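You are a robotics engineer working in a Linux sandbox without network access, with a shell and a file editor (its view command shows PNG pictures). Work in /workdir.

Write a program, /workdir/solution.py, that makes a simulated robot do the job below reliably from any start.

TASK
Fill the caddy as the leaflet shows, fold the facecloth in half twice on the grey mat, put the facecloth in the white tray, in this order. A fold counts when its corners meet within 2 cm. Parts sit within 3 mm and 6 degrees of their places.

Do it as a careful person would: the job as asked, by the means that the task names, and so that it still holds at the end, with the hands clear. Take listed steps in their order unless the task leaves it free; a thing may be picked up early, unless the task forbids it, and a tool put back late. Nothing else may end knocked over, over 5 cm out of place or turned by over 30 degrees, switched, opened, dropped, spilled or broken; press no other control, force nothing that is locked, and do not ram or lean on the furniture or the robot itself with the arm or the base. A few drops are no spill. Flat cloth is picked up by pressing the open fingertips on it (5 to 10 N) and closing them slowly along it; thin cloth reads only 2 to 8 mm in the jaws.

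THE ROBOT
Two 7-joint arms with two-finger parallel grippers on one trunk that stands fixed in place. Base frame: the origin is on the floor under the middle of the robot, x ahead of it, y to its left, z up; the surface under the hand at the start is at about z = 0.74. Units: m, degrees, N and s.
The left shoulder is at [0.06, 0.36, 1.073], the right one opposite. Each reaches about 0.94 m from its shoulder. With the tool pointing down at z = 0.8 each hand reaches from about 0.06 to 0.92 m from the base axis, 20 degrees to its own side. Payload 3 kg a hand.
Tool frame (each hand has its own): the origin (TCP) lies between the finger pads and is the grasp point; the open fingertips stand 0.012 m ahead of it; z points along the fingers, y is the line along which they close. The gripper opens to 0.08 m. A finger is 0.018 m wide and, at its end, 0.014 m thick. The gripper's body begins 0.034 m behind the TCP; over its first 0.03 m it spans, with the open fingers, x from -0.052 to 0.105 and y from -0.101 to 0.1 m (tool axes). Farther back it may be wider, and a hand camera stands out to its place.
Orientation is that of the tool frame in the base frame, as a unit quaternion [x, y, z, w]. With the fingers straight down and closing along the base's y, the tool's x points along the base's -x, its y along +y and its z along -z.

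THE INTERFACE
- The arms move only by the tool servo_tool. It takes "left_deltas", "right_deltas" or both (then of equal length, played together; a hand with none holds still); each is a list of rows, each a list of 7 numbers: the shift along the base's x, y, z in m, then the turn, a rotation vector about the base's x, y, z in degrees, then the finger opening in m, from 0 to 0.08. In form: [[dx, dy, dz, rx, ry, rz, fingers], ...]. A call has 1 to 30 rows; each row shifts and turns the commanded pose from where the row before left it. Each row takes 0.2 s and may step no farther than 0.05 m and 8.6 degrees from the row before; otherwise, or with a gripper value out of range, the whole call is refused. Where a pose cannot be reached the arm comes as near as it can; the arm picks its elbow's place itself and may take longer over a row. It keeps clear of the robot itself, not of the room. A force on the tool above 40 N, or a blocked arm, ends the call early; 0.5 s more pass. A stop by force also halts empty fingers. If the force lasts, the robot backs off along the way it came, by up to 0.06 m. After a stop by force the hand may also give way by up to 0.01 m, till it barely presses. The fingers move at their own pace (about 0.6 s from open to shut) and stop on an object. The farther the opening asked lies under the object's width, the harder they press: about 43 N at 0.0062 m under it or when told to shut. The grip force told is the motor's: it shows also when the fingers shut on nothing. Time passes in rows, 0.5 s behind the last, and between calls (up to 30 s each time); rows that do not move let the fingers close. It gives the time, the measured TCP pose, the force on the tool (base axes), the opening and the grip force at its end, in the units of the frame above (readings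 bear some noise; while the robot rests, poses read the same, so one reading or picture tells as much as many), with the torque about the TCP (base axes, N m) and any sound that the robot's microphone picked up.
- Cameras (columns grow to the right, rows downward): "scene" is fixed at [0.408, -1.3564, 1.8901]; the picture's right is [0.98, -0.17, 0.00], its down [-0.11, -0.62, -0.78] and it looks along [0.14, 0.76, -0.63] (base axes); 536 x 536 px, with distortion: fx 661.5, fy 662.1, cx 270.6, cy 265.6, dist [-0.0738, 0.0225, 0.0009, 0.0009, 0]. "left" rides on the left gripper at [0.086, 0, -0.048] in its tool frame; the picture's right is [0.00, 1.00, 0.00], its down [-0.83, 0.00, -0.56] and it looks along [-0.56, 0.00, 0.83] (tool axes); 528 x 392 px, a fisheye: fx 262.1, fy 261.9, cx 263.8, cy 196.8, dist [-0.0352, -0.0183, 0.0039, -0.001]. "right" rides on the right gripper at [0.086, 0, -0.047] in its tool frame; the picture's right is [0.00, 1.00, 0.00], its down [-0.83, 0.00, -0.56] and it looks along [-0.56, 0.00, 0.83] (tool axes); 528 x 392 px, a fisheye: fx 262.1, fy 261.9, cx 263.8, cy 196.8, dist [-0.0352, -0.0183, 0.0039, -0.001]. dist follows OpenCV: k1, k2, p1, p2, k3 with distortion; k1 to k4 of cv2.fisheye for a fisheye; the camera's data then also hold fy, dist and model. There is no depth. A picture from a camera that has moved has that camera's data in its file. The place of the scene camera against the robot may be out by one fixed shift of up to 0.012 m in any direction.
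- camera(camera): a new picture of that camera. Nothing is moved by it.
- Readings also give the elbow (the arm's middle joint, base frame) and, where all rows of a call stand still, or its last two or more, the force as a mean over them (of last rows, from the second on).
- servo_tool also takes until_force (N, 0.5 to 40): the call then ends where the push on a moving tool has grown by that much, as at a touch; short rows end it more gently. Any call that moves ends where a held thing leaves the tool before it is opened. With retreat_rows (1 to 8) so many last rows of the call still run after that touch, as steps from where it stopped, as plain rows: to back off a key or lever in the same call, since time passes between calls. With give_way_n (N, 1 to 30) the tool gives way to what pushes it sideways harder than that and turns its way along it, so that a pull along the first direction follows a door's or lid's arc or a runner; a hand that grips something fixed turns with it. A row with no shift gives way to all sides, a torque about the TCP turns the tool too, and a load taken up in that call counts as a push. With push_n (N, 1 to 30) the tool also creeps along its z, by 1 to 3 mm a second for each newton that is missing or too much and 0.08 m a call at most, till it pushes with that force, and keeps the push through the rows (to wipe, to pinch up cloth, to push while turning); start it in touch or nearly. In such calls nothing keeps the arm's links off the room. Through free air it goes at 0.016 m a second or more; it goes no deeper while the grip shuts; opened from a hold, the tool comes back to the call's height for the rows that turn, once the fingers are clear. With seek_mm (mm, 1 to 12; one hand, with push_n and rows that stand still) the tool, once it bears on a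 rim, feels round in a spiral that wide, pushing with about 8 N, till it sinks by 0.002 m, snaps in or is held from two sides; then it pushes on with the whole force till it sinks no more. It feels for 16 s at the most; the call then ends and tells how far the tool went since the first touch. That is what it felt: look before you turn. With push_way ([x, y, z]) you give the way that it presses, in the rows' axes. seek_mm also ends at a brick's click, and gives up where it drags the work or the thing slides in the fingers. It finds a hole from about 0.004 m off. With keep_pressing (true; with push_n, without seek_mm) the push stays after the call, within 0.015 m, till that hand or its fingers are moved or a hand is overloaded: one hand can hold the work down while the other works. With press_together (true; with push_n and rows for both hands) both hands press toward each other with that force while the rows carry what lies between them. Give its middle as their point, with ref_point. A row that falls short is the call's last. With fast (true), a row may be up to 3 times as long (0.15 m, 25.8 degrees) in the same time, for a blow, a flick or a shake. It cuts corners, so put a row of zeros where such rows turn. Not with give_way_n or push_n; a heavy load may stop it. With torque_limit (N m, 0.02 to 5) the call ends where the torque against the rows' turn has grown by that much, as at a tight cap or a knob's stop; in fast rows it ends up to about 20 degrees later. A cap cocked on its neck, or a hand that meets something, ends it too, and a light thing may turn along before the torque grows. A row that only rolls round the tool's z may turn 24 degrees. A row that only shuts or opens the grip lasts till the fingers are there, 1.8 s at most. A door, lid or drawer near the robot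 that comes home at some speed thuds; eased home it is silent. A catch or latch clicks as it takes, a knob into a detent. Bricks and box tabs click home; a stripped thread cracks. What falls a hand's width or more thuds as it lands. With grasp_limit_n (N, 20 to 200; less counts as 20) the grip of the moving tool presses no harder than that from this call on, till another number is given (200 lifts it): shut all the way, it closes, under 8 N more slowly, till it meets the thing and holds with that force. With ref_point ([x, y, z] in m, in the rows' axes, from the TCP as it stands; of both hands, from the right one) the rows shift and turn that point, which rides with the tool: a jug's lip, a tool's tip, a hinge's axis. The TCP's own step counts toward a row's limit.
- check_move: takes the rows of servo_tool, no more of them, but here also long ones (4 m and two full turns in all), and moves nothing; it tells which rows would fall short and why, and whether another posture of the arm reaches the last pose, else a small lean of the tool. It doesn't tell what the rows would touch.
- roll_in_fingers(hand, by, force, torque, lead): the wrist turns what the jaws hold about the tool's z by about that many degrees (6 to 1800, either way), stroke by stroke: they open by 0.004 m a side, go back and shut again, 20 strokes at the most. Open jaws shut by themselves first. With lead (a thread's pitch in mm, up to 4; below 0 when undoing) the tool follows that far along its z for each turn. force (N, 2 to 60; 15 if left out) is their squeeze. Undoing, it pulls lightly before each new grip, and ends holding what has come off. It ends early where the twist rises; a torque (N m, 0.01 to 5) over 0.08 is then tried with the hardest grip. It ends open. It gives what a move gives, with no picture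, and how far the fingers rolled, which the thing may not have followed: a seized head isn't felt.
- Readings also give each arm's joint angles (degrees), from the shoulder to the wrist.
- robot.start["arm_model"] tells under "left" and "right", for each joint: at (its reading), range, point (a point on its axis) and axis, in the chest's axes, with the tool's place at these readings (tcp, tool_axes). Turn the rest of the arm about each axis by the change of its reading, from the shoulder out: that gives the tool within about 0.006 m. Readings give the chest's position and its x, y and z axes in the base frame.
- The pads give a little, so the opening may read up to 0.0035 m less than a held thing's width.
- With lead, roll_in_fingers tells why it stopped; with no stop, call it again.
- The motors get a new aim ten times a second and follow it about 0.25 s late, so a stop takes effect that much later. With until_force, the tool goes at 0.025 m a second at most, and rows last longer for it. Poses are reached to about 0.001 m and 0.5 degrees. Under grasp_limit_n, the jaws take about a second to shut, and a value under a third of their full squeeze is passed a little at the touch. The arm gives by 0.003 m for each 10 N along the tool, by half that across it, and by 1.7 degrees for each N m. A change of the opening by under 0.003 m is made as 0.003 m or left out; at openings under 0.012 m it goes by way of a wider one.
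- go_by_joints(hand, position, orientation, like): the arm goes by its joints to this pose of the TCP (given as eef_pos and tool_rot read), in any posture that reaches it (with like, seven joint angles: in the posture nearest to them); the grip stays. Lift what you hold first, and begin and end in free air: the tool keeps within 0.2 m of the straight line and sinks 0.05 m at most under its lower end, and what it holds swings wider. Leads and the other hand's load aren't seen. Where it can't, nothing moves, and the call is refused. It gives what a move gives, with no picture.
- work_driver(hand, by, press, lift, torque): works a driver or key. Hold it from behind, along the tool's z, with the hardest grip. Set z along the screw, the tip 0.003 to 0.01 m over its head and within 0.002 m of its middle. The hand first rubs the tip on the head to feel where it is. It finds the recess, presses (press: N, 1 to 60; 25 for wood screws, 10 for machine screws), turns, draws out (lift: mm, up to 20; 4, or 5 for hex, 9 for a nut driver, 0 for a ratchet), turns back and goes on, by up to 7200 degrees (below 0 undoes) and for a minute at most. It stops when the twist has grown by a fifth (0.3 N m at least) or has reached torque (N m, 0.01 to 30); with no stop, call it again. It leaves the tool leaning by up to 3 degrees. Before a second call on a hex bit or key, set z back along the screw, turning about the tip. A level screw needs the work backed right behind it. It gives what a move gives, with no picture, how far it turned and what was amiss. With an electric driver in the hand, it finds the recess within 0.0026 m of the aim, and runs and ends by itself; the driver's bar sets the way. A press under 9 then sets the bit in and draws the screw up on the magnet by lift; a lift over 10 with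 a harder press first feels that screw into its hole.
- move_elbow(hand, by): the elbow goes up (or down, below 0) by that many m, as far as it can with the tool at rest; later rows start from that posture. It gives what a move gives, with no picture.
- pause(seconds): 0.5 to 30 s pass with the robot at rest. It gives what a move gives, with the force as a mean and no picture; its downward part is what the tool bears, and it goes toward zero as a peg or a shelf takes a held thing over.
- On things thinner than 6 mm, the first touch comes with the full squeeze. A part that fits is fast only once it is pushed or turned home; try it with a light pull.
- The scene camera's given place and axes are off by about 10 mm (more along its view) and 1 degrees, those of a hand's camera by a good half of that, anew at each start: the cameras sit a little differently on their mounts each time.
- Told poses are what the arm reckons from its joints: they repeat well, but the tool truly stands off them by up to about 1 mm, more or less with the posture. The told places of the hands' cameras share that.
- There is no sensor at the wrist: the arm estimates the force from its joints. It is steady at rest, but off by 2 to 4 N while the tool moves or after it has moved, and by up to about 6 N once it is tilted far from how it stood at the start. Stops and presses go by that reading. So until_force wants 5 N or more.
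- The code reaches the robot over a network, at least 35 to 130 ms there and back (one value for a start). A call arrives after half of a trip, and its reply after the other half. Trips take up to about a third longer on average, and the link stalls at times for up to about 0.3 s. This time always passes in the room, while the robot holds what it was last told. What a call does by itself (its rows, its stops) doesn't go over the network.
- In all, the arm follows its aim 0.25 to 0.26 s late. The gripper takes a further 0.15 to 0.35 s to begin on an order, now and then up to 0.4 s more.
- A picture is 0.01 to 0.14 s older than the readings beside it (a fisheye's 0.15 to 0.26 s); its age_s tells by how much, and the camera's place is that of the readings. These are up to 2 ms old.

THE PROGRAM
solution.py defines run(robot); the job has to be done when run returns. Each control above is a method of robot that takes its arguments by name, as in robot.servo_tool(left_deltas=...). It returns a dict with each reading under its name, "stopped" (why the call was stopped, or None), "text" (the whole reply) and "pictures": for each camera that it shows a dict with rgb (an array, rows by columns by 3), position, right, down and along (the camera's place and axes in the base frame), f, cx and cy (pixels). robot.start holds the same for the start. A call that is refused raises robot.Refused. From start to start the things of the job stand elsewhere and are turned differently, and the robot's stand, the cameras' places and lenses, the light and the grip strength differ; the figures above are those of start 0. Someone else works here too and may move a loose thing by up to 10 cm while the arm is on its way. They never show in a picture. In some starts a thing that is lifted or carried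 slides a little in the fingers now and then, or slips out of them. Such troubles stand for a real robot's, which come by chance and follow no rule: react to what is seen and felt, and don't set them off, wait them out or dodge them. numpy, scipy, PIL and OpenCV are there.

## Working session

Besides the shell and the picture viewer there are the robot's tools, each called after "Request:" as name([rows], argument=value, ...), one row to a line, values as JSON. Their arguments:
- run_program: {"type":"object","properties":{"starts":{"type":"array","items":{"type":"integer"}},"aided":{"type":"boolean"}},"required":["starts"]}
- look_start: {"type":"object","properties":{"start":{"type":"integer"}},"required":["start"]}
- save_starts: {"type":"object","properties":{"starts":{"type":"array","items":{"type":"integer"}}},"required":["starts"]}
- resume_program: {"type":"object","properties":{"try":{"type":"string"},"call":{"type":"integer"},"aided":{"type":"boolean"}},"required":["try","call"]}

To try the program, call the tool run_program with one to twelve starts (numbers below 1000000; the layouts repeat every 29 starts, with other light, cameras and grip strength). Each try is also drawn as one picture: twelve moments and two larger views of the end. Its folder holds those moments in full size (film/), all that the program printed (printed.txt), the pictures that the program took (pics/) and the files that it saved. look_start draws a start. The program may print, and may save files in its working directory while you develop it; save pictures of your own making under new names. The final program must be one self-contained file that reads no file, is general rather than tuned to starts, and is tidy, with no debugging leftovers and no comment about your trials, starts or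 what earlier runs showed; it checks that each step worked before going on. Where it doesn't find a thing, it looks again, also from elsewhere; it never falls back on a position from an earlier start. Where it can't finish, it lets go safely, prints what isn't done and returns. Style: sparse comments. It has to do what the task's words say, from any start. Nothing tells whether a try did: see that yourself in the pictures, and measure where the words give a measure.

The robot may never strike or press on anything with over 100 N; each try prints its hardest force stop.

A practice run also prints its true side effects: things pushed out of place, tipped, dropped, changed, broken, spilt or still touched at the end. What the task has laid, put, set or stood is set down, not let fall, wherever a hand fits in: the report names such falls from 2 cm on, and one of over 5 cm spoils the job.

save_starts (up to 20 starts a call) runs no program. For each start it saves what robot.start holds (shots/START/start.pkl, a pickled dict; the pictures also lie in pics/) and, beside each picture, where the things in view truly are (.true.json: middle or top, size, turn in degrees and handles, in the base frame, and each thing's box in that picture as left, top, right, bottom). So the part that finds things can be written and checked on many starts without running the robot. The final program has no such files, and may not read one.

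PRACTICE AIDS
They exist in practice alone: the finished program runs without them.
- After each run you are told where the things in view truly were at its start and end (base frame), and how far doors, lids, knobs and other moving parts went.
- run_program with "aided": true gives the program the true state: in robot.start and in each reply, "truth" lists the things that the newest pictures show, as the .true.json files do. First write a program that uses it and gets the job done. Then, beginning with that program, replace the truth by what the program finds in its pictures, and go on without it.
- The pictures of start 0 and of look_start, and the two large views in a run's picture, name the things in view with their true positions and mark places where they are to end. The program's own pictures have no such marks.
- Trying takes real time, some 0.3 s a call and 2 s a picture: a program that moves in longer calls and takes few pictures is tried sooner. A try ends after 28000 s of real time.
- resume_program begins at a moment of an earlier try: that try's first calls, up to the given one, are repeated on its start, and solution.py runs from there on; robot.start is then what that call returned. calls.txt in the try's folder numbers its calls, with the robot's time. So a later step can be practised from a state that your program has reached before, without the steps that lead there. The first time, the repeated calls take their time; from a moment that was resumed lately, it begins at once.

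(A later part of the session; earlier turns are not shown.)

```bash
cd /workdir && sed -n 961,1275p solution.py; echo ......; sed -n 1520,1552p solution.py
```

```text
    def move(self, waypoints, **options):
        """Move the hand; raises if the thing is lost. Gives why the move ended early, or None."""
        why = self.arms.move({self.hand: waypoints}, **options)
        p, q = self.arms.pose(self.hand)
        self.thing.p, self.thing.q = p + q.apply(self.offset), q * self.turn
        if not self.holds():
            raise Trouble(f'the {self.thing.name} slipped out')
        return why

    def measure(self, view):
        """See how far to one side of the pads the thing sits."""
        guess, axes = self.thing.copy(), spin(yaw_of(self.hand, view.tool[1]))
        fit(guess, [view], (0.001, 0, 0, 0, 0, 0), (3, 2), self.bench.others(guess.name), axes=axes)
        if guess.support > 0.6:
            self.thing.take_pose(guess)
            self.note()

    def clear_height(self, p, q):
        """The lowest height at which the hand and its load pass over everything on the way to a pose."""
        (p0, q0), others = self.arms.aim[self.hand], self.bench.others(self.thing.name)
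        edges = [self.turn.apply(self.thing.exposed(piece)) + self.offset for piece in self.thing.pieces]
        load = np.vstack([hand_points(self.width), *edges])
        count, way = turning(self.hand, q0, q, 16)
        swept = np.vstack([turn.apply(load) + at(p0 + (p - p0) * k / count, 0) for k, turn in enumerate(way)])
        height = max(p0[2] + 0.015, p[2], TABLE + 0.025 - swept[:, 2].min())
        while gap(swept + height * UP, others).min() < 0.02 and height < 0.96:
            height += 0.01
        return height

    def carry(self, foot, q):
        """Bring the thing's foot to a point, with the hand at an attitude."""
        p, now = foot - q.apply(self.offset), self.arms.aim[self.hand][0]
        height = self.clear_height(p, q)
        why = self.move([(at(now, height), None, None), (at(p, height), q, None)], step=0.025)
        why = why or self.move([(p, None, None)], step=0.015, rest=2)
        if why:
            raise Trouble(why)

    def line_up(self, foot, yaw):
        thing, (aim, q), p = self.thing, self.arms.aim[self.hand], self.arms.pose(self.hand)[0]
        turn = spin(wrap(yaw - thing.yaw, thing.period) if thing.period else 0)
        self.move([(foot + turn.apply(p - thing.p) + 0.7 * (aim - p), turn * q, None)], step=0.005, rest=1)

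    def lower(self, by):
        """Go down till the thing bears on something; gives whether it does."""
        down = self.arms.aim[self.hand][0] - by * UP
        return bool(self.move([(down, None, None)], step=0.002, rest=1, until_force=7))

    def let_go(self):
        self.arms.go(self.hand, opening=self.width + 0.009, rest=4)
        self.arms.shift(self.hand, 0.055 * UP, step=0.012, rest=1)

    def set_down(self, goal, q):
        self.carry(goal.p + 0.02 * UP, q)
        self.lower(0.035)
        self.let_go()
        self.thing.p, self.thing.q = at(self.thing.p, goal.p[2]), spin(self.thing.yaw)


class Filler:
    """Puts the parts into the caddy."""

    def __init__(self, bench):
        self.bench, self.arms, self.grasp = bench, bench.arms, None
        self.failed = []  # poses from which a thing could not be stood up

    def approach(self, hand, pose, grip, height):
        now = self.arms.aim[hand][0]
        self.arms.travel({hand: [(at(now, max(now[2], CRUISE)), None, None),
                                 (at(pose.p, CRUISE), pose.q, grip[1] + 0.024)]})
        self.arms.travel({hand: [(at(pose.p, height), None, None)]}, step=0.02, rest=2)

    def close(self, hand, thing, grip, p):
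        self.grasp = Grasp(self.bench, hand, thing, grip, p)
        if not self.grasp.holds():
            raise Trouble(f'the {thing.name} was missed')

    def take(self, hand, thing, goal):
        """Grip a standing thing; gives the hand's attitude for standing it at the goal."""
        arms, bench = self.arms, self.bench
        grip, pose, put, _ = plan_transfer(hand, thing, [goal], bench.others(thing.name), bench.back_edge())
        planned, hover = thing.copy(), thing.p[2] + thing.height + 0.028
        self.approach(hand, pose, grip, hover)
        view = arms.look(hand)
        if not bench.is_there(thing, view) or np.linalg.norm(thing.p - planned.p) > 0.012:
            raise Trouble(f'the {thing.name} has moved')
        if bench.neighbours_moved(view, thing):
            return self.take(hand, thing, goal)
        turn = spin(wrap(thing.yaw - planned.yaw, thing.period) if thing.period else 0)
        p = thing.p + turn.apply(pose.p - planned.p)
        arms.travel({hand: [(at(p, hover), turn * pose.q, None)]})
        arms.travel({hand: [(p, None, None)]}, step=0.005, rest=1, until_force=9)
        self.close(hand, thing, grip, p)
        return put.q

    def free_spots(self, hand, thing, tilt=0):
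        """The thing as it would rest, at a tilt, at the roomiest places on the table."""
        bench = self.bench
        places = grid(bench.mat.p[:2] - (0.13, 0.44), (0.8, bench.mat.p[1] + 0.53), 0.04)
        places[:, 2] += PLY * bench.over_cloth(places)
        room = gap(places + 0.01 * UP, bench.others(thing.name)).clip(None, 0.14)
        on_hem = ~bench.over_cloth(places) & (abs(places - bench.mat.p)[:, :2] < 0.22).all(1)
        merit = room - 0.1 * np.linalg.norm(places - thing.p, axis=1) - on_hem - (places[:, 1] * SIDE[hand] < -0.05)
        merit -= 0.06 * bench.over_cloth(places)
        lean = Rot.from_euler('x', tilt, degrees=True)
        rise = -lean.apply(thing.corners)[:, 2].min() if tilt else 0
        return [Thing(thing.name, p + rise * UP, spin(yaw) * lean) for p in places[np.argsort(-merit)[:9:3]]
                for yaw in (range(0, 360, 60) if tilt else (0, 45) if thing.period else (0,))]

    def stand_up(self, hand, thing):
        """Pick up a thing that leans, lies or rests on another; stand it on the table, or else lay it there."""
        bench = self.bench
        for tilt in (0, 55 if thing.name == 'lid' else 90):
            grip, pose, put, goal = plan_transfer(hand, thing, self.free_spots(hand, thing, tilt),
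                                                  bench.others(thing.name), bench.back_edge(), self.failed)
            if min(pose.room, put.room) > -0.003 and min(pose.merit, put.merit) > -0.2:
                break
        else:
            raise Trouble(f'there is no room to take the {thing.name}')
        self.failed.append(pose)
        self.approach(hand, pose, grip, pose.p[2] + 0.04)
        self.arms.go(hand, pose.p, step=0.004, rest=1, until_force=7)
        self.close(hand, thing, grip, pose.p)
        self.grasp.set_down(goal, put.q)
        self.failed.clear()
        bench.found.discard(thing.name)

    def seat(self, thing, q):
        """Bring the held thing into its place in the caddy and let go."""
        bench, grasp = self.bench, self.grasp
        aimed = seat_of(thing.name, bench.caddy)
        depth = aimed.sunk
        grasp.carry(aimed.p + (depth + 0.018) * UP, q)
        view = self.arms.look('left')
        grasp.measure(view)
        if not bench.track_caddy([view]) or np.linalg.norm(seat_of(thing.name, bench.caddy).p - aimed.p) > 0.008:
            raise Trouble('the caddy has moved')
        goal = seat_of(thing.name, bench.caddy)
        for attempt, offset in enumerate(PROBES):
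            grasp.line_up(goal.p + (*offset, depth + (0.004 if attempt else 0.012)), goal.yaw)
            grasp.lower(thing.p[2] - goal.p[2] + 0.003)
            if 0.002 < thing.p[2] - goal.p[2] < depth + 0.002 and grasp.width > 0.02 and attempt % 4 == 0:
                grasp.move([(None, None, None)], rest=1, push_n=8, seek_mm=4, push_way=[0, 0, -1])
            rise = thing.p[2] - goal.p[2]
            if rise < 0.002:
                if thing.name == 'jar':
                    self.draw_near()
                grasp.let_go()
                return
            if rise > depth + 0.003 or (attempt and rise < depth - 0.003):
                break
            grasp.move([(self.arms.aim['left'][0] + (depth + 0.004 - rise) * UP, None, None)], step=0.004)
        raise Trouble(f'the {thing.name} does not go into its place')

    def draw_near(self):
        """Slide the caddy closer by the seated jar, if the brush's pocket is out of an upright hand's reach."""
        bench = self.bench
        short = -spare_reach('left', seat_of('brush', bench.caddy).p + 0.026 * UP, attitude())
        if short > 0.005:
            room = gap(np.vstack([thing.points() for thing in bench.others('caddy', 'jar', *bench.seated)]),
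                       [bench.caddy]).min()
            by = np.array([-min(short + 0.012, room - 0.004, 0.04), 0, 0]).clip(None, 0)
            self.grasp.move([(self.arms.aim['left'][0] + by, None, None)], step=0.004, rest=1)
            bench.caddy.p = bench.caddy.p + by

    def recover(self, hand, thing):
        """After trouble: stand a held thing on the table, get clear, and take nothing about it for granted."""
        grasp, bench = self.grasp, self.bench
        if grasp and grasp.holds():
            try:
                grasp.move([(self.arms.aim[hand][0] + 0.03 * UP, None, None)], step=0.01, rest=1)
                if hand == 'left':
                    bench.track_caddy([self.arms.look(hand)])
                upright = Rot.from_rotvec(np.cross(thing.q.apply(UP), UP)) * self.arms.aim[hand][1]
                grasp.set_down(self.free_spots(hand, thing)[0], upright)
            except Trouble:
                self.arms.go(hand, at(self.arms.aim[hand][0], TABLE + 0.02), step=0.004, until_force=7)
        if self.arms.asked[hand] == 0:
            self.arms.go(hand, opening=grasp.width + 0.009, rest=4)
        bench.found.discard(thing.name)

    def work(self, hand, thing, done, step):
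        """Repeat a step on a thing until it is done, finding the thing and standing it up as needed."""
        for _ in range(40):
            known = thing.name in self.bench.found
            if known and done(thing):
                return
            self.grasp = None
            if self.arms.is_twisted(hand):
                self.bench.park(hand)
            try:
                if not known:
                    self.bench.find(hand, thing)
                elif thing.tilt > 1 or thing.p[2] > TABLE + PLY + 0.001:
                    self.stand_up(hand, thing)
                else:
                    step(thing)
            except Trouble:
                self.recover(hand, thing)
        raise Trouble(f'the {thing.name} could not be put in its place')

    def put_in(self, thing):
        bench = self.bench
        self.seat(thing, self.take('left', thing, seat_of(thing.name, bench.caddy)))
        views = [self.arms.look('left')]
        thing.take_pose(seat_of(thing.name, bench.caddy))
        if not (bench.track_caddy(views) and bench.is_seated(thing, views)):
            raise Trouble(f'the {thing.name} is not seen in its place')

    def pass_on(self, thing):
        """Set a thing down on the cloth, where both hands reach."""
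        x, y, _ = self.bench.mat.p
        goal = Thing(thing.name, (x - 0.05, np.clip(0, y - 0.06, y + 0.07), TABLE + PLY))
        q = self.take('right', thing, goal)
        self.grasp.set_down(goal, q)

    def fill(self):
        bench = self.bench
        for name in ORDER:
            thing = bench.things[name]
            if name == 'lid':
                bench.park('left')
                self.work('right', thing, lambda lid: spare_reach('left', lid.p + 0.03 * UP, attitude()) > 0,
                          self.pass_on)
                bench.park('right')
            self.work('left', thing, lambda part: part.sunk > 0, self.put_in)
            bench.seated.append(name)


class Patch:
    """The outline of the cloth from above: its corners near left, near right, far right and far left."""

    def __init__(self, corners):
        self.corners = np.array(corners, float)
        near_left, near_right, far_right, far_left = self.corners
        self.middle = self.corners.mean(0)
        self.ends = {'left': (near_left + far_left) / 2, 'right': (near_right + far_right) / 2}
        ahead, across = (far_left + far_right - near_left - near_right) / 2, self.ends['left'] - self.ends['right']
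        self.size = np.linalg.norm([ahead, across], axis=1)
        self.yaw = bearing(ahead + across[::-1] * [1, -1])
        self.ahead, self.left = heading(self.yaw), heading(self.yaw + 90)
        self.sides = np.linalg.norm(self.corners - np.roll(self.corners, 1, axis=0), axis=1)


def cloth_seen(view, points, z):
    """For points on a level: how surely a view shows cloth there, and whether it shows them at all."""
    uv = view.project(np.concatenate([points, np.full(points.shape[:-1] + (1,), z)], -1))
    return sample(view.share['cloth'] + view.share['violet'], uv), sample(view.clear, uv, cv2.INTER_NEAREST) > 0


def rough_patch(views, centre, z):
    """The box round the largest stretch of cloth near a point, or None."""
    steps = np.arange(-0.32, 0.32, 0.004)
    points = np.stack(np.meshgrid(steps, steps), -1) + centre[:2]
    shares, seen = np.array([cloth_seen(view, points, z) for view in views]).swapaxes(0, 1)
    mask = ((shares * seen).sum(0) > 0.5 * seen.sum(0)).astype(np.uint8)
    count, labels, stats, _ = cv2.connectedComponentsWithStats(cv2.morphologyEx(mask, cv2.MORPH_OPEN, np.ones((5, 5))))
    if count < 2 or stats[1:, -1].max() < 500:
        return None
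    middle, size, turn = cv2.minAreaRect(points[labels == 1 + stats[1:, -1].argmax()].astype(np.float32))
    corners = cv2.boxPoints((middle, size, turn))
    return Patch(corners[np.argsort((bearing((corners - middle).T) - 90) % 360)])


def corner_seen(view, guess, outward, z):
    """The tip of the cloth's outline near a point, or None if the view doesn't show one there."""
    steps = np.arange(-0.022, 0.022, 0.0005)
    for _ in range(3):
        points = np.stack(np.meshgrid(steps, steps), -1) + guess
        share, seen = cloth_seen(view, points, z)
        cloth = points[cv2.morphologyEx((share > 0.5).astype(np.uint8), cv2.MORPH_OPEN, np.ones((3, 3))) > 0]
        if len(cloth) < 250:
            guess = guess - 0.015 * outward
            continue
        guess, before = cloth[np.argsort(cloth @ outward)[-200:]].mean(0) + 0.0035 * outward, guess
        if np.linalg.norm(guess - before) < 0.008:
            return guess if seen.mean() > 0.95 else None
    return None


def traced_patch(patch, views, z):
    """The outline with each corner where the nearest of the views shows it, and how many corners were seen."""
    corners, count = patch.corners.copy(), 0
    for k, guess in enumerate(patch.corners):
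        for view in sorted(views, key=lambda view: np.linalg.norm(view.tool[0][:2] - guess)):
            tip = corner_seen(view, guess, heading(patch.yaw + 135 + 90 * k), z)
            if tip is not None:
                corners[k], count = tip, count + 1
                break
    return Patch(corners), count


# By the number of folds: the size of the cloth's outline and the height of its corners.
CLOTH = {0: ((0.284, 0.301), 0.744), 1: ((0.148, 0.303), 0.748), 2: ((0.14, 0.153), 0.754)}
PRESS = {'push_way': [0, 0, -1]}
# The flap of the second fold is let down this far short of the corners and to one side of them; it then falls on them.
FLAP = (0.023, -0.003)
# Held off its middle, the folded cloth hangs askew by this many degrees.
SKEW = 9


def level(yaw, lean):
    """The right hand with its fingers closing along a bearing, leaning back from it."""
    return leaning(attitude(yaw + 90), -heading(yaw), lean)


class Folder:
    """Folds the facecloth and lays it in the tray."""

    def __init__(self, bench):
        self.bench, self.arms, self.mat = bench, bench.arms, bench.mat.p[:2]
        self.brink = self.mat[0] - 0.185
        self.centre, self.folds, self.misses = self.mat, 0, 0
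        self.hem = 180  # the bearing of the side that the first fold leaves open
......
        bench = self.bench
        for attempt in range(12):
            bench.park('left')
            if self.arms.is_twisted('right'):
                bench.park('right')
            if self.is_in_tray():
                return
            patch = self.outline()
            try:
                if self.folds or attempt > 4 or not self.arrange(patch):
                    (self.first_fold, self.second_fold, self.into_tray)[self.folds](patch)
            except Trouble:
                bench.let_go()
        raise Trouble('the facecloth could not be taken')


def run(robot):
    bench, folder = Bench(Arms(robot)), None
    try:
        bench.survey()
        Filler(bench).fill()
        folder = Folder(bench)
        folder.fold_and_stow()
    except Trouble as trouble:
        undone = [f'the {name} is not in the caddy' for name in ORDER if name not in bench.seated]
        undone += ['the facecloth is not folded twice'] * (not folder or folder.folds < 2)
        undone.append('the facecloth is not neatly in the tray')
        print(f'Stopped, as {trouble}. Not done:', '; '.join(undone) + '.')
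    with contextlib.suppress(Trouble):
        bench.let_go()
        for hand in HANDS:
            bench.park(hand)
```

```bash
cd /workdir && sed -n 1,40p runs/119_start5006/calls.txt | cut -c1-220; wc -l runs/119_start50*/calls.txt
```

```text
1 2.2 s servo_tool
2 3.8 s servo_tool
3 3.9 s camera
4 7.2 s servo_tool
5 7.4 s camera
6 11.9 s servo_tool
7 12.0 s camera
8 14.8 s servo_tool
9 14.9 s camera
10 18.7 s servo_tool
11 18.8 s camera
12 22.8 s servo_tool
13 25.9 s servo_tool
14 26.0 s camera
15 29.2 s servo_tool
16 29.3 s camera
17 32.5 s servo_tool
18 32.6 s camera
19 35.4 s servo_tool
20 35.5 s camera
21 38.8 s servo_tool
22 38.9 s camera
23 42.0 s servo_tool
24 42.1 s camera
25 51.5 s servo_tool
26 53.0 s servo_tool
27 53.1 s camera
28 54.2 s servo_tool
29 56.6 s servo_tool
30 58.6 s servo_tool
31 60.1 s servo_tool
32 63.3 s servo_tool
33 65.2 s servo_tool
34 65.3 s camera
35 66.8 s servo_tool
36 70.4 s servo_tool
37 72.4 s servo_tool
38 74.3 s servo_tool
39 74.5 s camera
40 77.2 s servo_tool
  291 runs/119_start5001/calls.txt
  265 runs/119_start5002/calls.txt
  242 runs/119_start5003/calls.txt
  234 runs/119_start5004/calls.txt
  291 runs/119_start5005/calls.txt
  338 runs/119_start5006/calls.txt
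  244 runs/119_start5007/calls.txt
  231 runs/119_start5008/calls.txt
  236 runs/119_start5009/calls.txt
  231 runs/119_start5010/calls.txt
  235 runs/119_start5011/calls.txt
  244 runs/119_start5012/calls.txt
 3082 total
```

Request:
run_program(starts=[5013,5014,5015,5016,5017,5018,5019,5020,5021,5022,5023,5024], aided=false)

```text
start 5013: the program ran to its end; ended at 456 s after 231 calls; force stops 0; side effects: none; picture: runs/120_start5013/film.png
truly, at the start (base frame, m): manicure caddy middle [0.776, 0.332, 0.752], turned -97.0 degrees; hand mist bottle middle [0.64, 0.391, 0.783], turned 154.0 degrees; cotton pad jar middle [0.832, 0.083, 0.765], turned 73.0 degrees; buffer block middle [0.632, 0.154, 0.782], turned 178.0 degrees; hand balm tub middle [0.56, 0.09, 0.766], turned -67.0 degrees; finger bowl middle [0.567, 0.406, 0.757], turned 118.0 degrees; cuticle oil dropper middle [0.582, 0.29, 0.775], turned 141.0 degrees; scrubbing brush middle [0.586, 0.219, 0.752], turned -179.0 degrees; wooden jar lid middle [0.539, -0.348, 0.753], turned -177.0 degrees; facecloth middle [0.675, -0.118, 0.743], its own corners [[0.522, 0.032, 0.743], [0.535, -0.269, 0.743], [0.819, -0.262, 0.743], [0.805, 0.038, 0.744]], 100% lying open; grey mat top [0.695, -0.11, 0.74], turned -90.0 degrees; tray top [0.731, -0.43, 0.744], turned -77.0 degrees; white tray middle [0.731, -0.43, 0.755], turned -77.0 degrees
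truly, at the end (base frame, m): manicure caddy middle [0.776, 0.332, 0.752], turned -97.0 degrees; hand mist bottle middle [0.817, 0.413, 0.794], turned 155.0 degrees; cotton pad jar middle [0.808, 0.35, 0.777], turned 136.0 degrees; buffer block middle [0.803, 0.287, 0.79], turned 83.0 degrees; hand balm tub middle [0.798, 0.24, 0.778], turned -65.0 degrees; finger bowl middle [0.751, 0.41, 0.772], turned 71.0 degrees; cuticle oil dropper middle [0.741, 0.345, 0.787], turned 141.0 degrees; scrubbing brush middle [0.734, 0.274, 0.77], turned 83.0 degrees; wooden jar lid middle [0.809, 0.349, 0.808], turned -119.0 degrees; facecloth middle [0.733, -0.428, 0.757], its own corners [[0.672, -0.51, 0.752], [0.664, -0.506, 0.761], [0.672, -0.5, 0.765], [0.677, -0.5, 0.747]], 27% lying open; grey mat top [0.695, -0.11, 0.74], turned -90.0 degrees; tray top [0.731, -0.43, 0.744], turned -77.0 degrees; white tray middle [0.731, -0.43, 0.755], turned -77.0 degrees

start 5014: the program ran to its end; ended at 502 s after 233 calls; force stops 0; side effects: none; picture: runs/120_start5014/film.png
truly, at the start (base frame, m): manicure caddy middle [0.786, 0.294, 0.752], turned -79.0 degrees; hand mist bottle middle [0.732, 0.538, 0.783], turned 39.0 degrees; cotton pad jar middle [0.557, 0.544, 0.765], turned -1.0 degrees; buffer block middle [0.802, 0.465, 0.782], turned 175.0 degrees; hand balm tub middle [0.638, 0.218, 0.766], turned -101.0 degrees; finger bowl middle [0.587, 0.422, 0.757], turned 14.0 degrees; cuticle oil dropper middle [0.631, 0.272, 0.775], turned 3.0 degrees; scrubbing brush middle [0.56, 0.216, 0.752], turned -28.0 degrees; wooden jar lid middle [0.576, -0.387, 0.753], turned -124.0 degrees; facecloth middle [0.725, -0.005, 0.743], its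 own corners [[0.557, 0.127, 0.743], [0.602, -0.17, 0.743], [0.883, -0.133, 0.743], [0.838, 0.164, 0.744]], 100% lying open; grey mat top [0.695, -0.01, 0.74], turned -90.0 degrees; tray top [0.817, -0.364, 0.744], turned -71.0 degrees; white tray middle [0.817, -0.364, 0.755], turned -71.0 degrees
truly, at the end (base frame, m): manicure caddy middle [0.778, 0.291, 0.752], turned -80.0 degrees; hand mist bottle middle [0.796, 0.38, 0.794], turned 23.0 degrees; cotton pad jar middle [0.803, 0.317, 0.777], turned -67.0 degrees; buffer block middle [0.817, 0.257, 0.79], turned -171.0 degrees; hand balm tub middle [0.825, 0.21, 0.778], turned -178.0 degrees; finger bowl middle [0.732, 0.359, 0.772], turned -19.0 degrees; cuticle oil dropper middle [0.741, 0.294, 0.787], turned 18.0 degrees; scrubbing brush middle [0.755, 0.224, 0.77], turned -79.0 degrees; wooden jar lid middle [0.803, 0.317, 0.808], turned -55.0 degrees; facecloth middle [0.818, -0.366, 0.757], its own corners [[0.761, -0.45, 0.753], [0.751, -0.444, 0.761], [0.762, -0.44, 0.765], [0.767, -0.442, 0.747]], 28% lying open; grey mat top [0.695, -0.01, 0.74], turned -90.0 degrees; tray top [0.817, -0.364, 0.744], turned -71.0 degrees; white tray middle [0.817, -0.364, 0.755], turned -71.0 degrees

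start 5015: the program ran to its end; ended at 474 s after 218 calls; force stops 0; side effects: none; picture: runs/120_start5015/film.png
truly, at the start (base frame, m): manicure caddy middle [0.8, 0.335, 0.752], turned 77.0 degrees; hand mist bottle middle [0.633, 0.629, 0.783], turned 39.0 degrees; cotton pad jar middle [0.61, 0.367, 0.765], turned -2.0 degrees; buffer block middle [0.525, 0.371, 0.782], turned -5.0 degrees; hand balm tub middle [0.646, 0.292, 0.766], turned -33.0 degrees; finger bowl middle [0.565, 0.448, 0.757], turned -94.0 degrees; cuticle oil dropper middle [0.561, 0.595, 0.775], turned 171.0 degrees; scrubbing brush middle [0.563, 0.251, 0.752], turned 105.0 degrees; wooden jar lid middle [0.563, -0.192, 0.753], turned -153.0 degrees; facecloth middle [0.696, 0.039, 0.743], its own corners [[0.542, 0.189, 0.743], [0.556, -0.112, 0.743], [0.84, -0.106, 0.743], [0.826, 0.195, 0.744]], 100% lying open; grey mat top [0.695, 0.04, 0.74], turned -90.0 degrees; tray top [0.816, -0.249, 0.744], turned -89.0 degrees
truly, at the end (base frame, m): manicure caddy middle [0.8, 0.335, 0.752], turned 77.0 degrees; hand mist bottle middle [0.75, 0.26, 0.794], turned 5.0 degrees; cotton pad jar middle [0.767, 0.321, 0.777], turned 71.0 degrees; buffer block middle [0.777, 0.381, 0.79], turned 77.0 degrees; hand balm tub middle [0.789, 0.428, 0.778], turned -25.0 degrees; finger bowl middle [0.817, 0.254, 0.772], turned -156.0 degrees; cuticle oil dropper middle [0.834, 0.318, 0.787], turned 137.0 degrees; scrubbing brush middle [0.847, 0.388, 0.77], turned -102.0 degrees; wooden jar lid middle [0.767, 0.321, 0.808], turned -115.0 degrees; facecloth middle [0.815, -0.253, 0.759], its own corners [[0.736, -0.314, 0.752], [0.729, -0.304, 0.76], [0.743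, -0.307, 0.765], [0.743, -0.303, 0.747]], 27% lying open; grey mat top [0.695, 0.04, 0.74], turned -90.0 degrees; tray top [0.816, -0.249, 0.744], turned -89.0 degrees; white tray middle [0.816, -0.249, 0.755], turned -89.0 degrees

start 5016: the program ran to its end; ended at 462 s after 230 calls; force stops 0; side effects: none; picture: runs/120_start5016/film.png
truly, at the start (base frame, m): manicure caddy middle [0.809, 0.347, 0.752], turned -97.0 degrees; hand mist bottle middle [0.559, 0.354, 0.783], turned 108.0 degrees; cotton pad jar middle [0.652, 0.463, 0.765], turned -60.0 degrees; buffer block middle [0.605, 0.222, 0.782], turned 59.0 degrees; hand balm tub middle [0.725, 0.147, 0.766], turned 138.0 degrees; finger bowl middle [0.68, 0.302, 0.757], turned -3.0 degrees; cuticle oil dropper middle [0.569, 0.27, 0.775], turned 73.0 degrees; scrubbing brush middle [0.646, 0.144, 0.752], turned -155.0 degrees; wooden jar lid middle [0.554, -0.277, 0.753], turned -53.0 degrees; facecloth middle [0.714, -0.057, 0.743], its own corners [[0.565, 0.097, 0.743], [0.57, -0.204, 0.743], [0.853, -0.206, 0.743], [0.849, 0.095, 0.744]], 100% lying open; grey mat top [0.695, -0.06, 0.74], turned -90.0 degrees; tray top [0.788, -0.41, 0.744], turned -65.0 degrees; white tray middle [0.788, -0.41, 0.755], turned -65.0 degrees
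truly, at the end (base frame, m): manicure caddy middle [0.809, 0.347, 0.752], turned -97.0 degrees; hand mist bottle middle [0.852, 0.427, 0.794], turned 117.0 degrees; cotton pad jar middle [0.841, 0.365, 0.777], turned -29.0 degrees; buffer block middle [0.836, 0.304, 0.79], turned -7.0 degrees; hand balm tub middle [0.83, 0.256, 0.778], turned 145.0 degrees; finger bowl middle [0.785, 0.425, 0.772], turned -44.0 degrees; cuticle oil dropper middle [0.774, 0.361, 0.787], turned 75.0 degrees; scrubbing brush middle [0.767, 0.29, 0.77], turned -98.0 degrees; facecloth middle [0.791, -0.413, 0.758], its own corners [[0.73, -0.497, 0.753], [0.732, -0.491, 0.76], [0.742, -0.486, 0.765], [0.735, -0.485, 0.747]], 27% lying open; grey mat top [0.695, -0.06, 0.74], turned -90.0 degrees; tray top [0.788, -0.41, 0.744], turned -65.0 degrees; white tray middle [0.788, -0.41, 0.755], turned -65.0 degrees

start 5017: the program ran to its end; ended at 499 s after 238 calls; force stops 0; side effects: none; picture: runs/120_start5017/film.png
truly, at the start (base frame, m): manicure caddy middle [0.792, 0.342, 0.752], turned 83.0 degrees; hand mist bottle middle [0.736, 0.498, 0.783], turned 88.0 degrees; cotton pad jar middle [0.603, 0.276, 0.765], turned -163.0 degrees; buffer block middle [0.83, 0.144, 0.782], turned -1.0 degrees; hand balm tub middle [0.605, 0.152, 0.766], turned -49.0 degrees; finger bowl middle [0.561, 0.355, 0.757], turned -81.0 degrees; cuticle oil dropper middle [0.676, 0.507, 0.775], turned 61.0 degrees; scrubbing brush middle [0.7, 0.133, 0.752], turned 173.0 degrees; wooden jar lid middle [0.529, -0.31, 0.753], turned 125.0 degrees; facecloth middle [0.693, -0.086, 0.743], its own corners [[0.53, 0.054, 0.743], [0.563, -0.246, 0.743], [0.845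, -0.221, 0.743], [0.813, 0.078, 0.744]], 100% lying open; grey mat top [0.695, -0.06, 0.74], turned -90.0 degrees; tray top [0.736, -0.393, 0.744], turned -90.0 degrees; white tray middle [0.736, -0.393, 0.755], turned -90.0 degrees; manicure leaflet middle [1.023, -0.044, 0.873], turned -76.0 degrees
truly, at the end (base frame, m): manicure caddy middle [0.787, 0.337, 0.752], turned 83.0 degrees; hand mist bottle middle [0.746, 0.257, 0.794], turned 69.0 degrees; cotton pad jar middle [0.755, 0.32, 0.777], turned -110.0 degrees; buffer block middle [0.761, 0.381, 0.79], turned -97.0 degrees; hand balm tub middle [0.766, 0.428, 0.778], turned -21.0 degrees; finger bowl middle [0.812, 0.258, 0.772], turned -122.0 degrees; cuticle oil dropper middle [0.822, 0.323, 0.787], turned 39.0 degrees; scrubbing brush middle [0.828, 0.394, 0.77], turned 83.0 degrees; wooden jar lid middle [0.756, 0.319, 0.808], turned 179.0 degrees; facecloth middle [0.737, -0.396, 0.756], its own corners [[0.653, -0.457, 0.753], [0.654, -0.453, 0.761], [0.666, -0.452, 0.765], [0.66, -0.451, 0.747]], 27% lying open; grey mat top [0.695, -0.06, 0.74], turned -90.0 degrees; tray top [0.736, -0.393, 0.744], turned -90.0 degrees; white tray middle [0.736, -0.393, 0.755], turned -90.0 degrees

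start 5018: the program ran to its end; ended at 476 s after 237 calls; force stops 0; side effects: none; picture: runs/120_start5018/film.png
truly, at the start (base frame, m): manicure caddy middle [0.786, 0.289, 0.752], turned -92.0 degrees; hand mist bottle middle [0.78, 0.509, 0.783], turned 40.0 degrees; cotton pad jar middle [0.666, 0.262, 0.765], turned -81.0 degrees; buffer block middle [0.603, 0.486, 0.782], turned 55.0 degrees; hand balm tub middle [0.664, 0.162, 0.766], turned -11.0 degrees; finger bowl middle [0.611, 0.36, 0.757], turned -122.0 degrees; cuticle oil dropper middle [0.556, 0.249, 0.775], turned -162.0 degrees; scrubbing brush middle [0.592, 0.165, 0.752], turned 128.0 degrees; wooden jar lid middle [0.55, -0.371, 0.753], turned 26.0 degrees; facecloth middle [0.721, -0.085, 0.743], its own corners [[0.601, 0.093, 0.743], [0.553, -0.205, 0.743], [0.832, -0.256, 0.743], [0.88, 0.041, 0.744]], 100% lying open; grey mat top [0.695, -0.06, 0.74], turned -90.0 degrees; tray top [0.704, -0.372, 0.744], turned -90.0 degrees; white tray middle [0.704, -0.372, 0.755], turned -90.0 degrees
truly, at the end (base frame, m): manicure caddy middle [0.785, 0.288, 0.752], turned -93.0 degrees; hand mist bottle middle [0.822, 0.371, 0.794], turned 30.0 degrees; cotton pad jar middle [0.817, 0.308, 0.777], turned -109.0 degrees; buffer block middle [0.816, 0.246, 0.79], turned -93.0 degrees; hand balm tub middle [0.812, 0.197, 0.778], turned 6.0 degrees; finger bowl middle [0.756, 0.364, 0.772], turned -161.0 degrees; cuticle oil dropper middle [0.749, 0.3, 0.787], turned -151.0 degrees; scrubbing brush middle [0.748, 0.228, 0.77], turned 87.0 degrees; wooden jar lid middle [0.817, 0.308, 0.808], turned 80.0 degrees; facecloth middle [0.703, -0.373, 0.756],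 its own corners [[0.619, -0.436, 0.753], [0.618, -0.429, 0.76], [0.631, -0.425, 0.766], [0.627, -0.428, 0.747]], 27% lying open; grey mat top [0.695, -0.06, 0.74], turned -90.0 degrees; tray top [0.704, -0.372, 0.744], turned -90.0 degrees; white tray middle [0.704, -0.372, 0.755], turned -90.0 degrees

start 5019: the program ran to its end; ended at 505 s after 242 calls; force stops 0; side effects: none; picture: runs/120_start5019/film.png
truly, at the start (base frame, m): manicure caddy middle [0.775, 0.412, 0.752], turned 62.0 degrees; hand mist bottle middle [0.627, 0.426, 0.783], turned 10.0 degrees; cotton pad jar middle [0.586, 0.359, 0.765], turned -5.0 degrees; buffer block middle [0.601, 0.509, 0.782], turned 55.0 degrees; hand balm tub middle [0.724, 0.191, 0.766], turned -52.0 degrees; finger bowl middle [0.562, 0.438, 0.757], turned -94.0 degrees; cuticle oil dropper middle [0.627, 0.201, 0.775], turned 122.0 degrees; scrubbing brush middle [0.555, 0.226, 0.752], turned -67.0 degrees; wooden jar lid middle [0.563, -0.333, 0.753], turned -173.0 degrees; facecloth middle [0.698, -0.026, 0.743], its own corners [[0.56, 0.138, 0.743], [0.544, -0.163, 0.743], [0.827, -0.184, 0.743], [0.843, 0.117, 0.744]], 100% lying open; grey mat top [0.695, -0.01, 0.74], turned -90.0 degrees; tray top [0.72, -0.344, 0.744], turned -88.0 degrees; white tray middle [0.72, -0.344, 0.755], turned -88.0 degrees
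truly, at the end (base frame, m): manicure caddy middle [0.775, 0.412, 0.752], turned 62.0 degrees; hand mist bottle middle [0.707, 0.352, 0.794], turned 5.0 degrees; cotton pad jar middle [0.739, 0.407, 0.777], turned 47.0 degrees; buffer block middle [0.765, 0.463, 0.79], turned 62.0 degrees; hand balm tub middle [0.788, 0.505, 0.778], turned -13.0 degrees; finger bowl middle [0.77, 0.33, 0.772], turned -170.0 degrees; cuticle oil dropper middle [0.802, 0.386, 0.787], turned 108.0 degrees; scrubbing brush middle [0.834, 0.451, 0.77], turned -118.0 degrees; wooden jar lid middle [0.739, 0.408, 0.808], turned -105.0 degrees; facecloth middle [0.723, -0.348, 0.758], its own corners [[0.634, -0.4, 0.752], [0.638, -0.397, 0.76], [0.651, -0.398, 0.765], [0.642, -0.39, 0.747]], 27% lying open; grey mat top [0.695, -0.01, 0.74], turned -90.0 degrees; tray top [0.72, -0.344, 0.744], turned -88.0 degrees; white tray middle [0.72, -0.344, 0.755], turned -88.0 degrees

start 5020: the program ran to its end; ended at 470 s after 233 calls; force stops 0; side effects: none; picture: runs/120_start5020/film.png
truly, at the start (base frame, m): manicure caddy middle [0.776, 0.211, 0.752], turned -96.0 degrees; hand mist bottle middle [0.568, 0.383, 0.783], turned 156.0 degrees; cotton pad jar middle [0.571, 0.227, 0.765], turned 38.0 degrees; buffer block middle [0.747, 0.382, 0.782], turned 96.0 degrees; hand balm tub middle [0.645, 0.261, 0.766], turned 168.0 degrees; finger bowl middle [0.561, 0.314, 0.757], turned -100.0 degrees; cuticle oil dropper middle [0.657, 0.135, 0.775], turned 173.0 degrees; scrubbing brush middle [0.562, 0.109, 0.752], turned -53.0 degrees; wooden jar lid middle [0.581, -0.396, 0.753], turned -5.0 degrees; facecloth middle [0.739, -0.105, 0.743],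 its own corners [[0.591, 0.05, 0.743], [0.594, -0.252, 0.743], [0.878, -0.254, 0.743], [0.874, 0.047, 0.744]], 100% lying open; grey mat top [0.695, -0.11, 0.74], turned -90.0 degrees; tray top [0.822, -0.437, 0.744], turned -79.0 degrees
truly, at the end (base frame, m): manicure caddy middle [0.776, 0.211, 0.752], turned -96.0 degrees; hand mist bottle middle [0.817, 0.292, 0.794], turned 149.0 degrees; cotton pad jar middle [0.809, 0.229, 0.777], turned -72.0 degrees; buffer block middle [0.804, 0.167, 0.79], turned -6.0 degrees; hand balm tub middle [0.799, 0.121, 0.778], turned 161.0 degrees; finger bowl middle [0.751, 0.289, 0.772], turned -140.0 degrees; cuticle oil dropper middle [0.742, 0.225, 0.787], turned -171.0 degrees; scrubbing brush middle [0.737, 0.153, 0.77], turned -96.0 degrees; wooden jar lid middle [0.809, 0.23, 0.808], turned 64.0 degrees; facecloth middle [0.821, -0.44, 0.756], its own corners [[0.747, -0.516, 0.753], [0.748, -0.51, 0.76], [0.758, -0.503, 0.766], [0.755, -0.507, 0.747]], 27% lying open; grey mat top [0.695, -0.11, 0.74], turned -90.0 degrees; tray top [0.822, -0.437, 0.744], turned -79.0 degrees; white tray middle [0.822, -0.437, 0.755], turned -79.0 degrees

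start 5021: the program ran to its end; ended at 485 s after 233 calls; force stops 0; side effects: none; picture: runs/120_start5021/film.png
truly, at the start (base frame, m): manicure caddy middle [0.838, 0.264, 0.752], turned -82.0 degrees; hand mist bottle middle [0.747, 0.463, 0.783], turned -152.0 degrees; cotton pad jar middle [0.683, 0.312, 0.765], turned -131.0 degrees; buffer block middle [0.675, 0.214, 0.782], turned -89.0 degrees; hand balm tub middle [0.672, 0.156, 0.766], turned -79.0 degrees; finger bowl middle [0.633, 0.425, 0.757], turned -60.0 degrees; cuticle oil dropper middle [0.595, 0.354, 0.775], turned -76.0 degrees; scrubbing brush middle [0.604, 0.239, 0.752], turned 94.0 degrees; wooden jar lid middle [0.675, -0.409, 0.753], turned -178.0 degrees; facecloth middle [0.73, -0.085, 0.743], its own corners [[0.572, 0.06, 0.743], [0.594, -0.24, 0.743], [0.878, -0.225, 0.743], [0.856, 0.075, 0.744]], 100% lying open; grey mat top [0.745, -0.06, 0.74], turned -90.0 degrees; tray top [0.892, -0.377, 0.744], turned -60.0 degrees; white tray middle [0.892, -0.377, 0.755], turned -60.0 degrees
truly, at the end (base frame, m): manicure caddy middle [0.836, 0.266, 0.752], turned -82.0 degrees; hand mist bottle middle [0.856, 0.354, 0.794], turned -161.0 degrees; cotton pad jar middle [0.862, 0.292, 0.777], turned -28.0 degrees; buffer block middle [0.873, 0.23, 0.79], turned -82.0 degrees; hand balm tub middle [0.879, 0.183, 0.778], turned -144.0 degrees; finger bowl middle [0.791, 0.335, 0.772], turned -96.0 degrees; cuticle oil dropper middle [0.799, 0.27, 0.787], turned -67.0 degrees; scrubbing brush middle [0.811, 0.2, 0.77], turned 98.0 degrees; wooden jar lid middle [0.862, 0.292, 0.808], turned -116.0 degrees; facecloth middle [0.891, -0.38, 0.756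], its own corners [[0.847, -0.475, 0.753], [0.844, -0.469, 0.761], [0.853, -0.462, 0.765], [0.852, -0.465, 0.747]], 27% lying open; grey mat top [0.745, -0.06, 0.74], turned -90.0 degrees; tray top [0.892, -0.377, 0.744], turned -60.0 degrees; white tray middle [0.892, -0.377, 0.755], turned -60.0 degrees

start 5022: the program ran to its end; ended at 480 s after 221 calls; force stops 0; side effects: none; picture: runs/120_start5022/film.png
truly, at the start (base frame, m): manicure caddy middle [0.818, 0.366, 0.752], turned -85.0 degrees; hand mist bottle middle [0.643, 0.298, 0.783], turned 116.0 degrees; cotton pad jar middle [0.635, 0.431, 0.765], turned -77.0 degrees; buffer block middle [0.594, 0.527, 0.782], turned -106.0 degrees; hand balm tub middle [0.557, 0.369, 0.766], turned -144.0 degrees; finger bowl middle [0.58, 0.612, 0.757], turned 117.0 degrees; cuticle oil dropper middle [0.561, 0.285, 0.775], turned 55.0 degrees; scrubbing brush middle [0.808, 0.573, 0.752], turned -81.0 degrees; wooden jar lid middle [0.584, -0.189, 0.753], turned -175.0 degrees; facecloth middle [0.741, 0.045, 0.743], its own corners [[0.599, 0.205, 0.743], [0.59, -0.096, 0.743], [0.873, -0.11, 0.743], [0.882, 0.191, 0.744]], 100% lying open; grey mat top [0.695, 0.04, 0.74], turned -90.0 degrees; tray top [0.77, -0.32, 0.744], turned -68.0 degrees
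truly, at the end (base frame, m): manicure caddy middle [0.814, 0.364, 0.752], turned -84.0 degrees; hand mist bottle middle [0.838, 0.452, 0.794], turned 130.0 degrees; cotton pad jar middle [0.842, 0.389, 0.777], turned -10.0 degrees; buffer block middle [0.851, 0.327, 0.79], turned 7.0 degrees; hand balm tub middle [0.856, 0.279, 0.778], turned -120.0 degrees; finger bowl middle [0.772, 0.435, 0.772], turned 63.0 degrees; cuticle oil dropper middle [0.778, 0.37, 0.787], turned 69.0 degrees; scrubbing brush middle [0.788, 0.299, 0.77], turned -84.0 degrees; wooden jar lid middle [0.842, 0.389, 0.808], turned -119.0 degrees; facecloth middle [0.769, -0.322, 0.757], its own corners [[0.715, -0.409, 0.752], [0.708, -0.405, 0.761], [0.719, -0.401, 0.765], [0.722, -0.401, 0.747]], 28% lying open; grey mat top [0.695, 0.04, 0.74], turned -90.0 degrees; tray top [0.77, -0.32, 0.744], turned -68.0 degrees; white tray middle [0.77, -0.32, 0.755], turned -68.0 degrees

start 5023: the program ran to its end; ended at 475 s after 236 calls; force stops 0; side effects: none; picture: runs/120_start5023/film.png
truly, at the start (base frame, m): manicure caddy middle [0.817, 0.246, 0.752], turned 96.0 degrees; hand mist bottle middle [0.557, 0.423, 0.783], turned -73.0 degrees; cotton pad jar middle [0.642, 0.456, 0.765], turned -67.0 degrees; buffer block middle [0.561, 0.195, 0.782], turned 16.0 degrees; hand balm tub middle [0.639, 0.175, 0.766], turned -47.0 degrees; finger bowl middle [0.556, 0.359, 0.757], turned -94.0 degrees; cuticle oil dropper middle [0.563, 0.243, 0.775], turned -127.0 degrees; scrubbing brush middle [0.671, 0.304, 0.752], turned -159.0 degrees; wooden jar lid middle [0.616, -0.26, 0.753], turned 85.0 degrees; facecloth middle [0.72, -0.08, 0.743],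 its own corners [[0.592, 0.092, 0.743], [0.558, -0.207, 0.743], [0.838, -0.246, 0.743], [0.873, 0.053, 0.744]], 100% lying open; grey mat top [0.695, -0.06, 0.74], turned -90.0 degrees; tray top [0.763, -0.36, 0.744], turned -92.0 degrees; white tray middle [0.763, -0.36, 0.755], turned -92.0 degrees
truly, at the end (base frame, m): manicure caddy middle [0.817, 0.246, 0.752], turned 96.0 degrees; hand mist bottle middle [0.794, 0.159, 0.794], turned -95.0 degrees; cotton pad jar middle [0.79, 0.222, 0.777], turned -26.0 degrees; buffer block middle [0.781, 0.283, 0.79], turned 7.0 degrees; hand balm tub middle [0.775, 0.331, 0.778], turned 10.0 degrees; finger bowl middle [0.859, 0.176, 0.772], turned -117.0 degrees; cuticle oil dropper middle [0.853, 0.241, 0.787], turned -107.0 degrees; wooden jar lid middle [0.79, 0.222, 0.808], turned 148.0 degrees; facecloth middle [0.762, -0.359, 0.756], its own corners [[0.675, -0.414, 0.753], [0.672, -0.408, 0.761], [0.685, -0.407, 0.765], [0.684, -0.409, 0.747]], 27% lying open; grey mat top [0.695, -0.06, 0.74], turned -90.0 degrees; tray top [0.763, -0.36, 0.744], turned -92.0 degrees; white tray middle [0.763, -0.36, 0.755], turned -92.0 degrees

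start 5024: the program ran to its end; ended at 498 s after 239 calls; force stops 0; side effects: none; picture: runs/120_start5024/film.png
truly, at the start (base frame, m): manicure caddy middle [0.803, 0.163, 0.752], turned 81.0 degrees; hand mist bottle middle [0.731, 0.386, 0.783], turned -117.0 degrees; cotton pad jar middle [0.666, 0.211, 0.765], turned 91.0 degrees; buffer block middle [0.659, 0.341, 0.782], turned -15.0 degrees; hand balm tub middle [0.634, 0.101, 0.766], turned 119.0 degrees; finger bowl middle [0.569, 0.308, 0.757], turned 112.0 degrees; cuticle oil dropper middle [0.639, 0.275, 0.775], turned -141.0 degrees; scrubbing brush middle [0.569, 0.164, 0.752], turned -78.0 degrees; wooden jar lid middle [0.664, -0.465, 0.753], turned 122.0 degrees; facecloth middle [0.719, -0.202, 0.743], its own corners [[0.572, -0.046, 0.743], [0.573, -0.347, 0.743], [0.856, -0.352, 0.743], [0.856, -0.051, 0.744]], 100% lying open; grey mat top [0.695, -0.16, 0.74], turned -90.0 degrees; tray top [0.84, -0.488, 0.744], turned -106.0 degrees
truly, at the end (base frame, m): manicure caddy middle [0.786, 0.161, 0.752], turned 81.0 degrees; hand mist bottle middle [0.742, 0.083, 0.794], turned -141.0 degrees; cotton pad jar middle [0.753, 0.144, 0.777], turned 148.0 degrees; buffer block middle [0.76, 0.206, 0.79], turned 81.0 degrees; hand balm tub middle [0.769, 0.254, 0.778], turned 133.0 degrees; finger bowl middle [0.808, 0.082, 0.772], turned 75.0 degrees; cuticle oil dropper middle [0.821, 0.146, 0.787], turned -134.0 degrees; scrubbing brush middle [0.829, 0.217, 0.77], turned -99.0 degrees; wooden jar lid middle [0.753, 0.145, 0.808], turned 178.0 degrees; facecloth middle [0.838, -0.487, 0.756], its own corners [[0.742, -0.526, 0.753], [0.744, -0.522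, 0.761], [0.756, -0.524, 0.765], [0.752, -0.521, 0.747]], 28% lying open; grey mat top [0.695, -0.16, 0.74], turned -90.0 degrees; tray top [0.84, -0.488, 0.744], turned -106.0 degrees; white tray middle [0.84, -0.488, 0.755], turned -106.0 degrees
```

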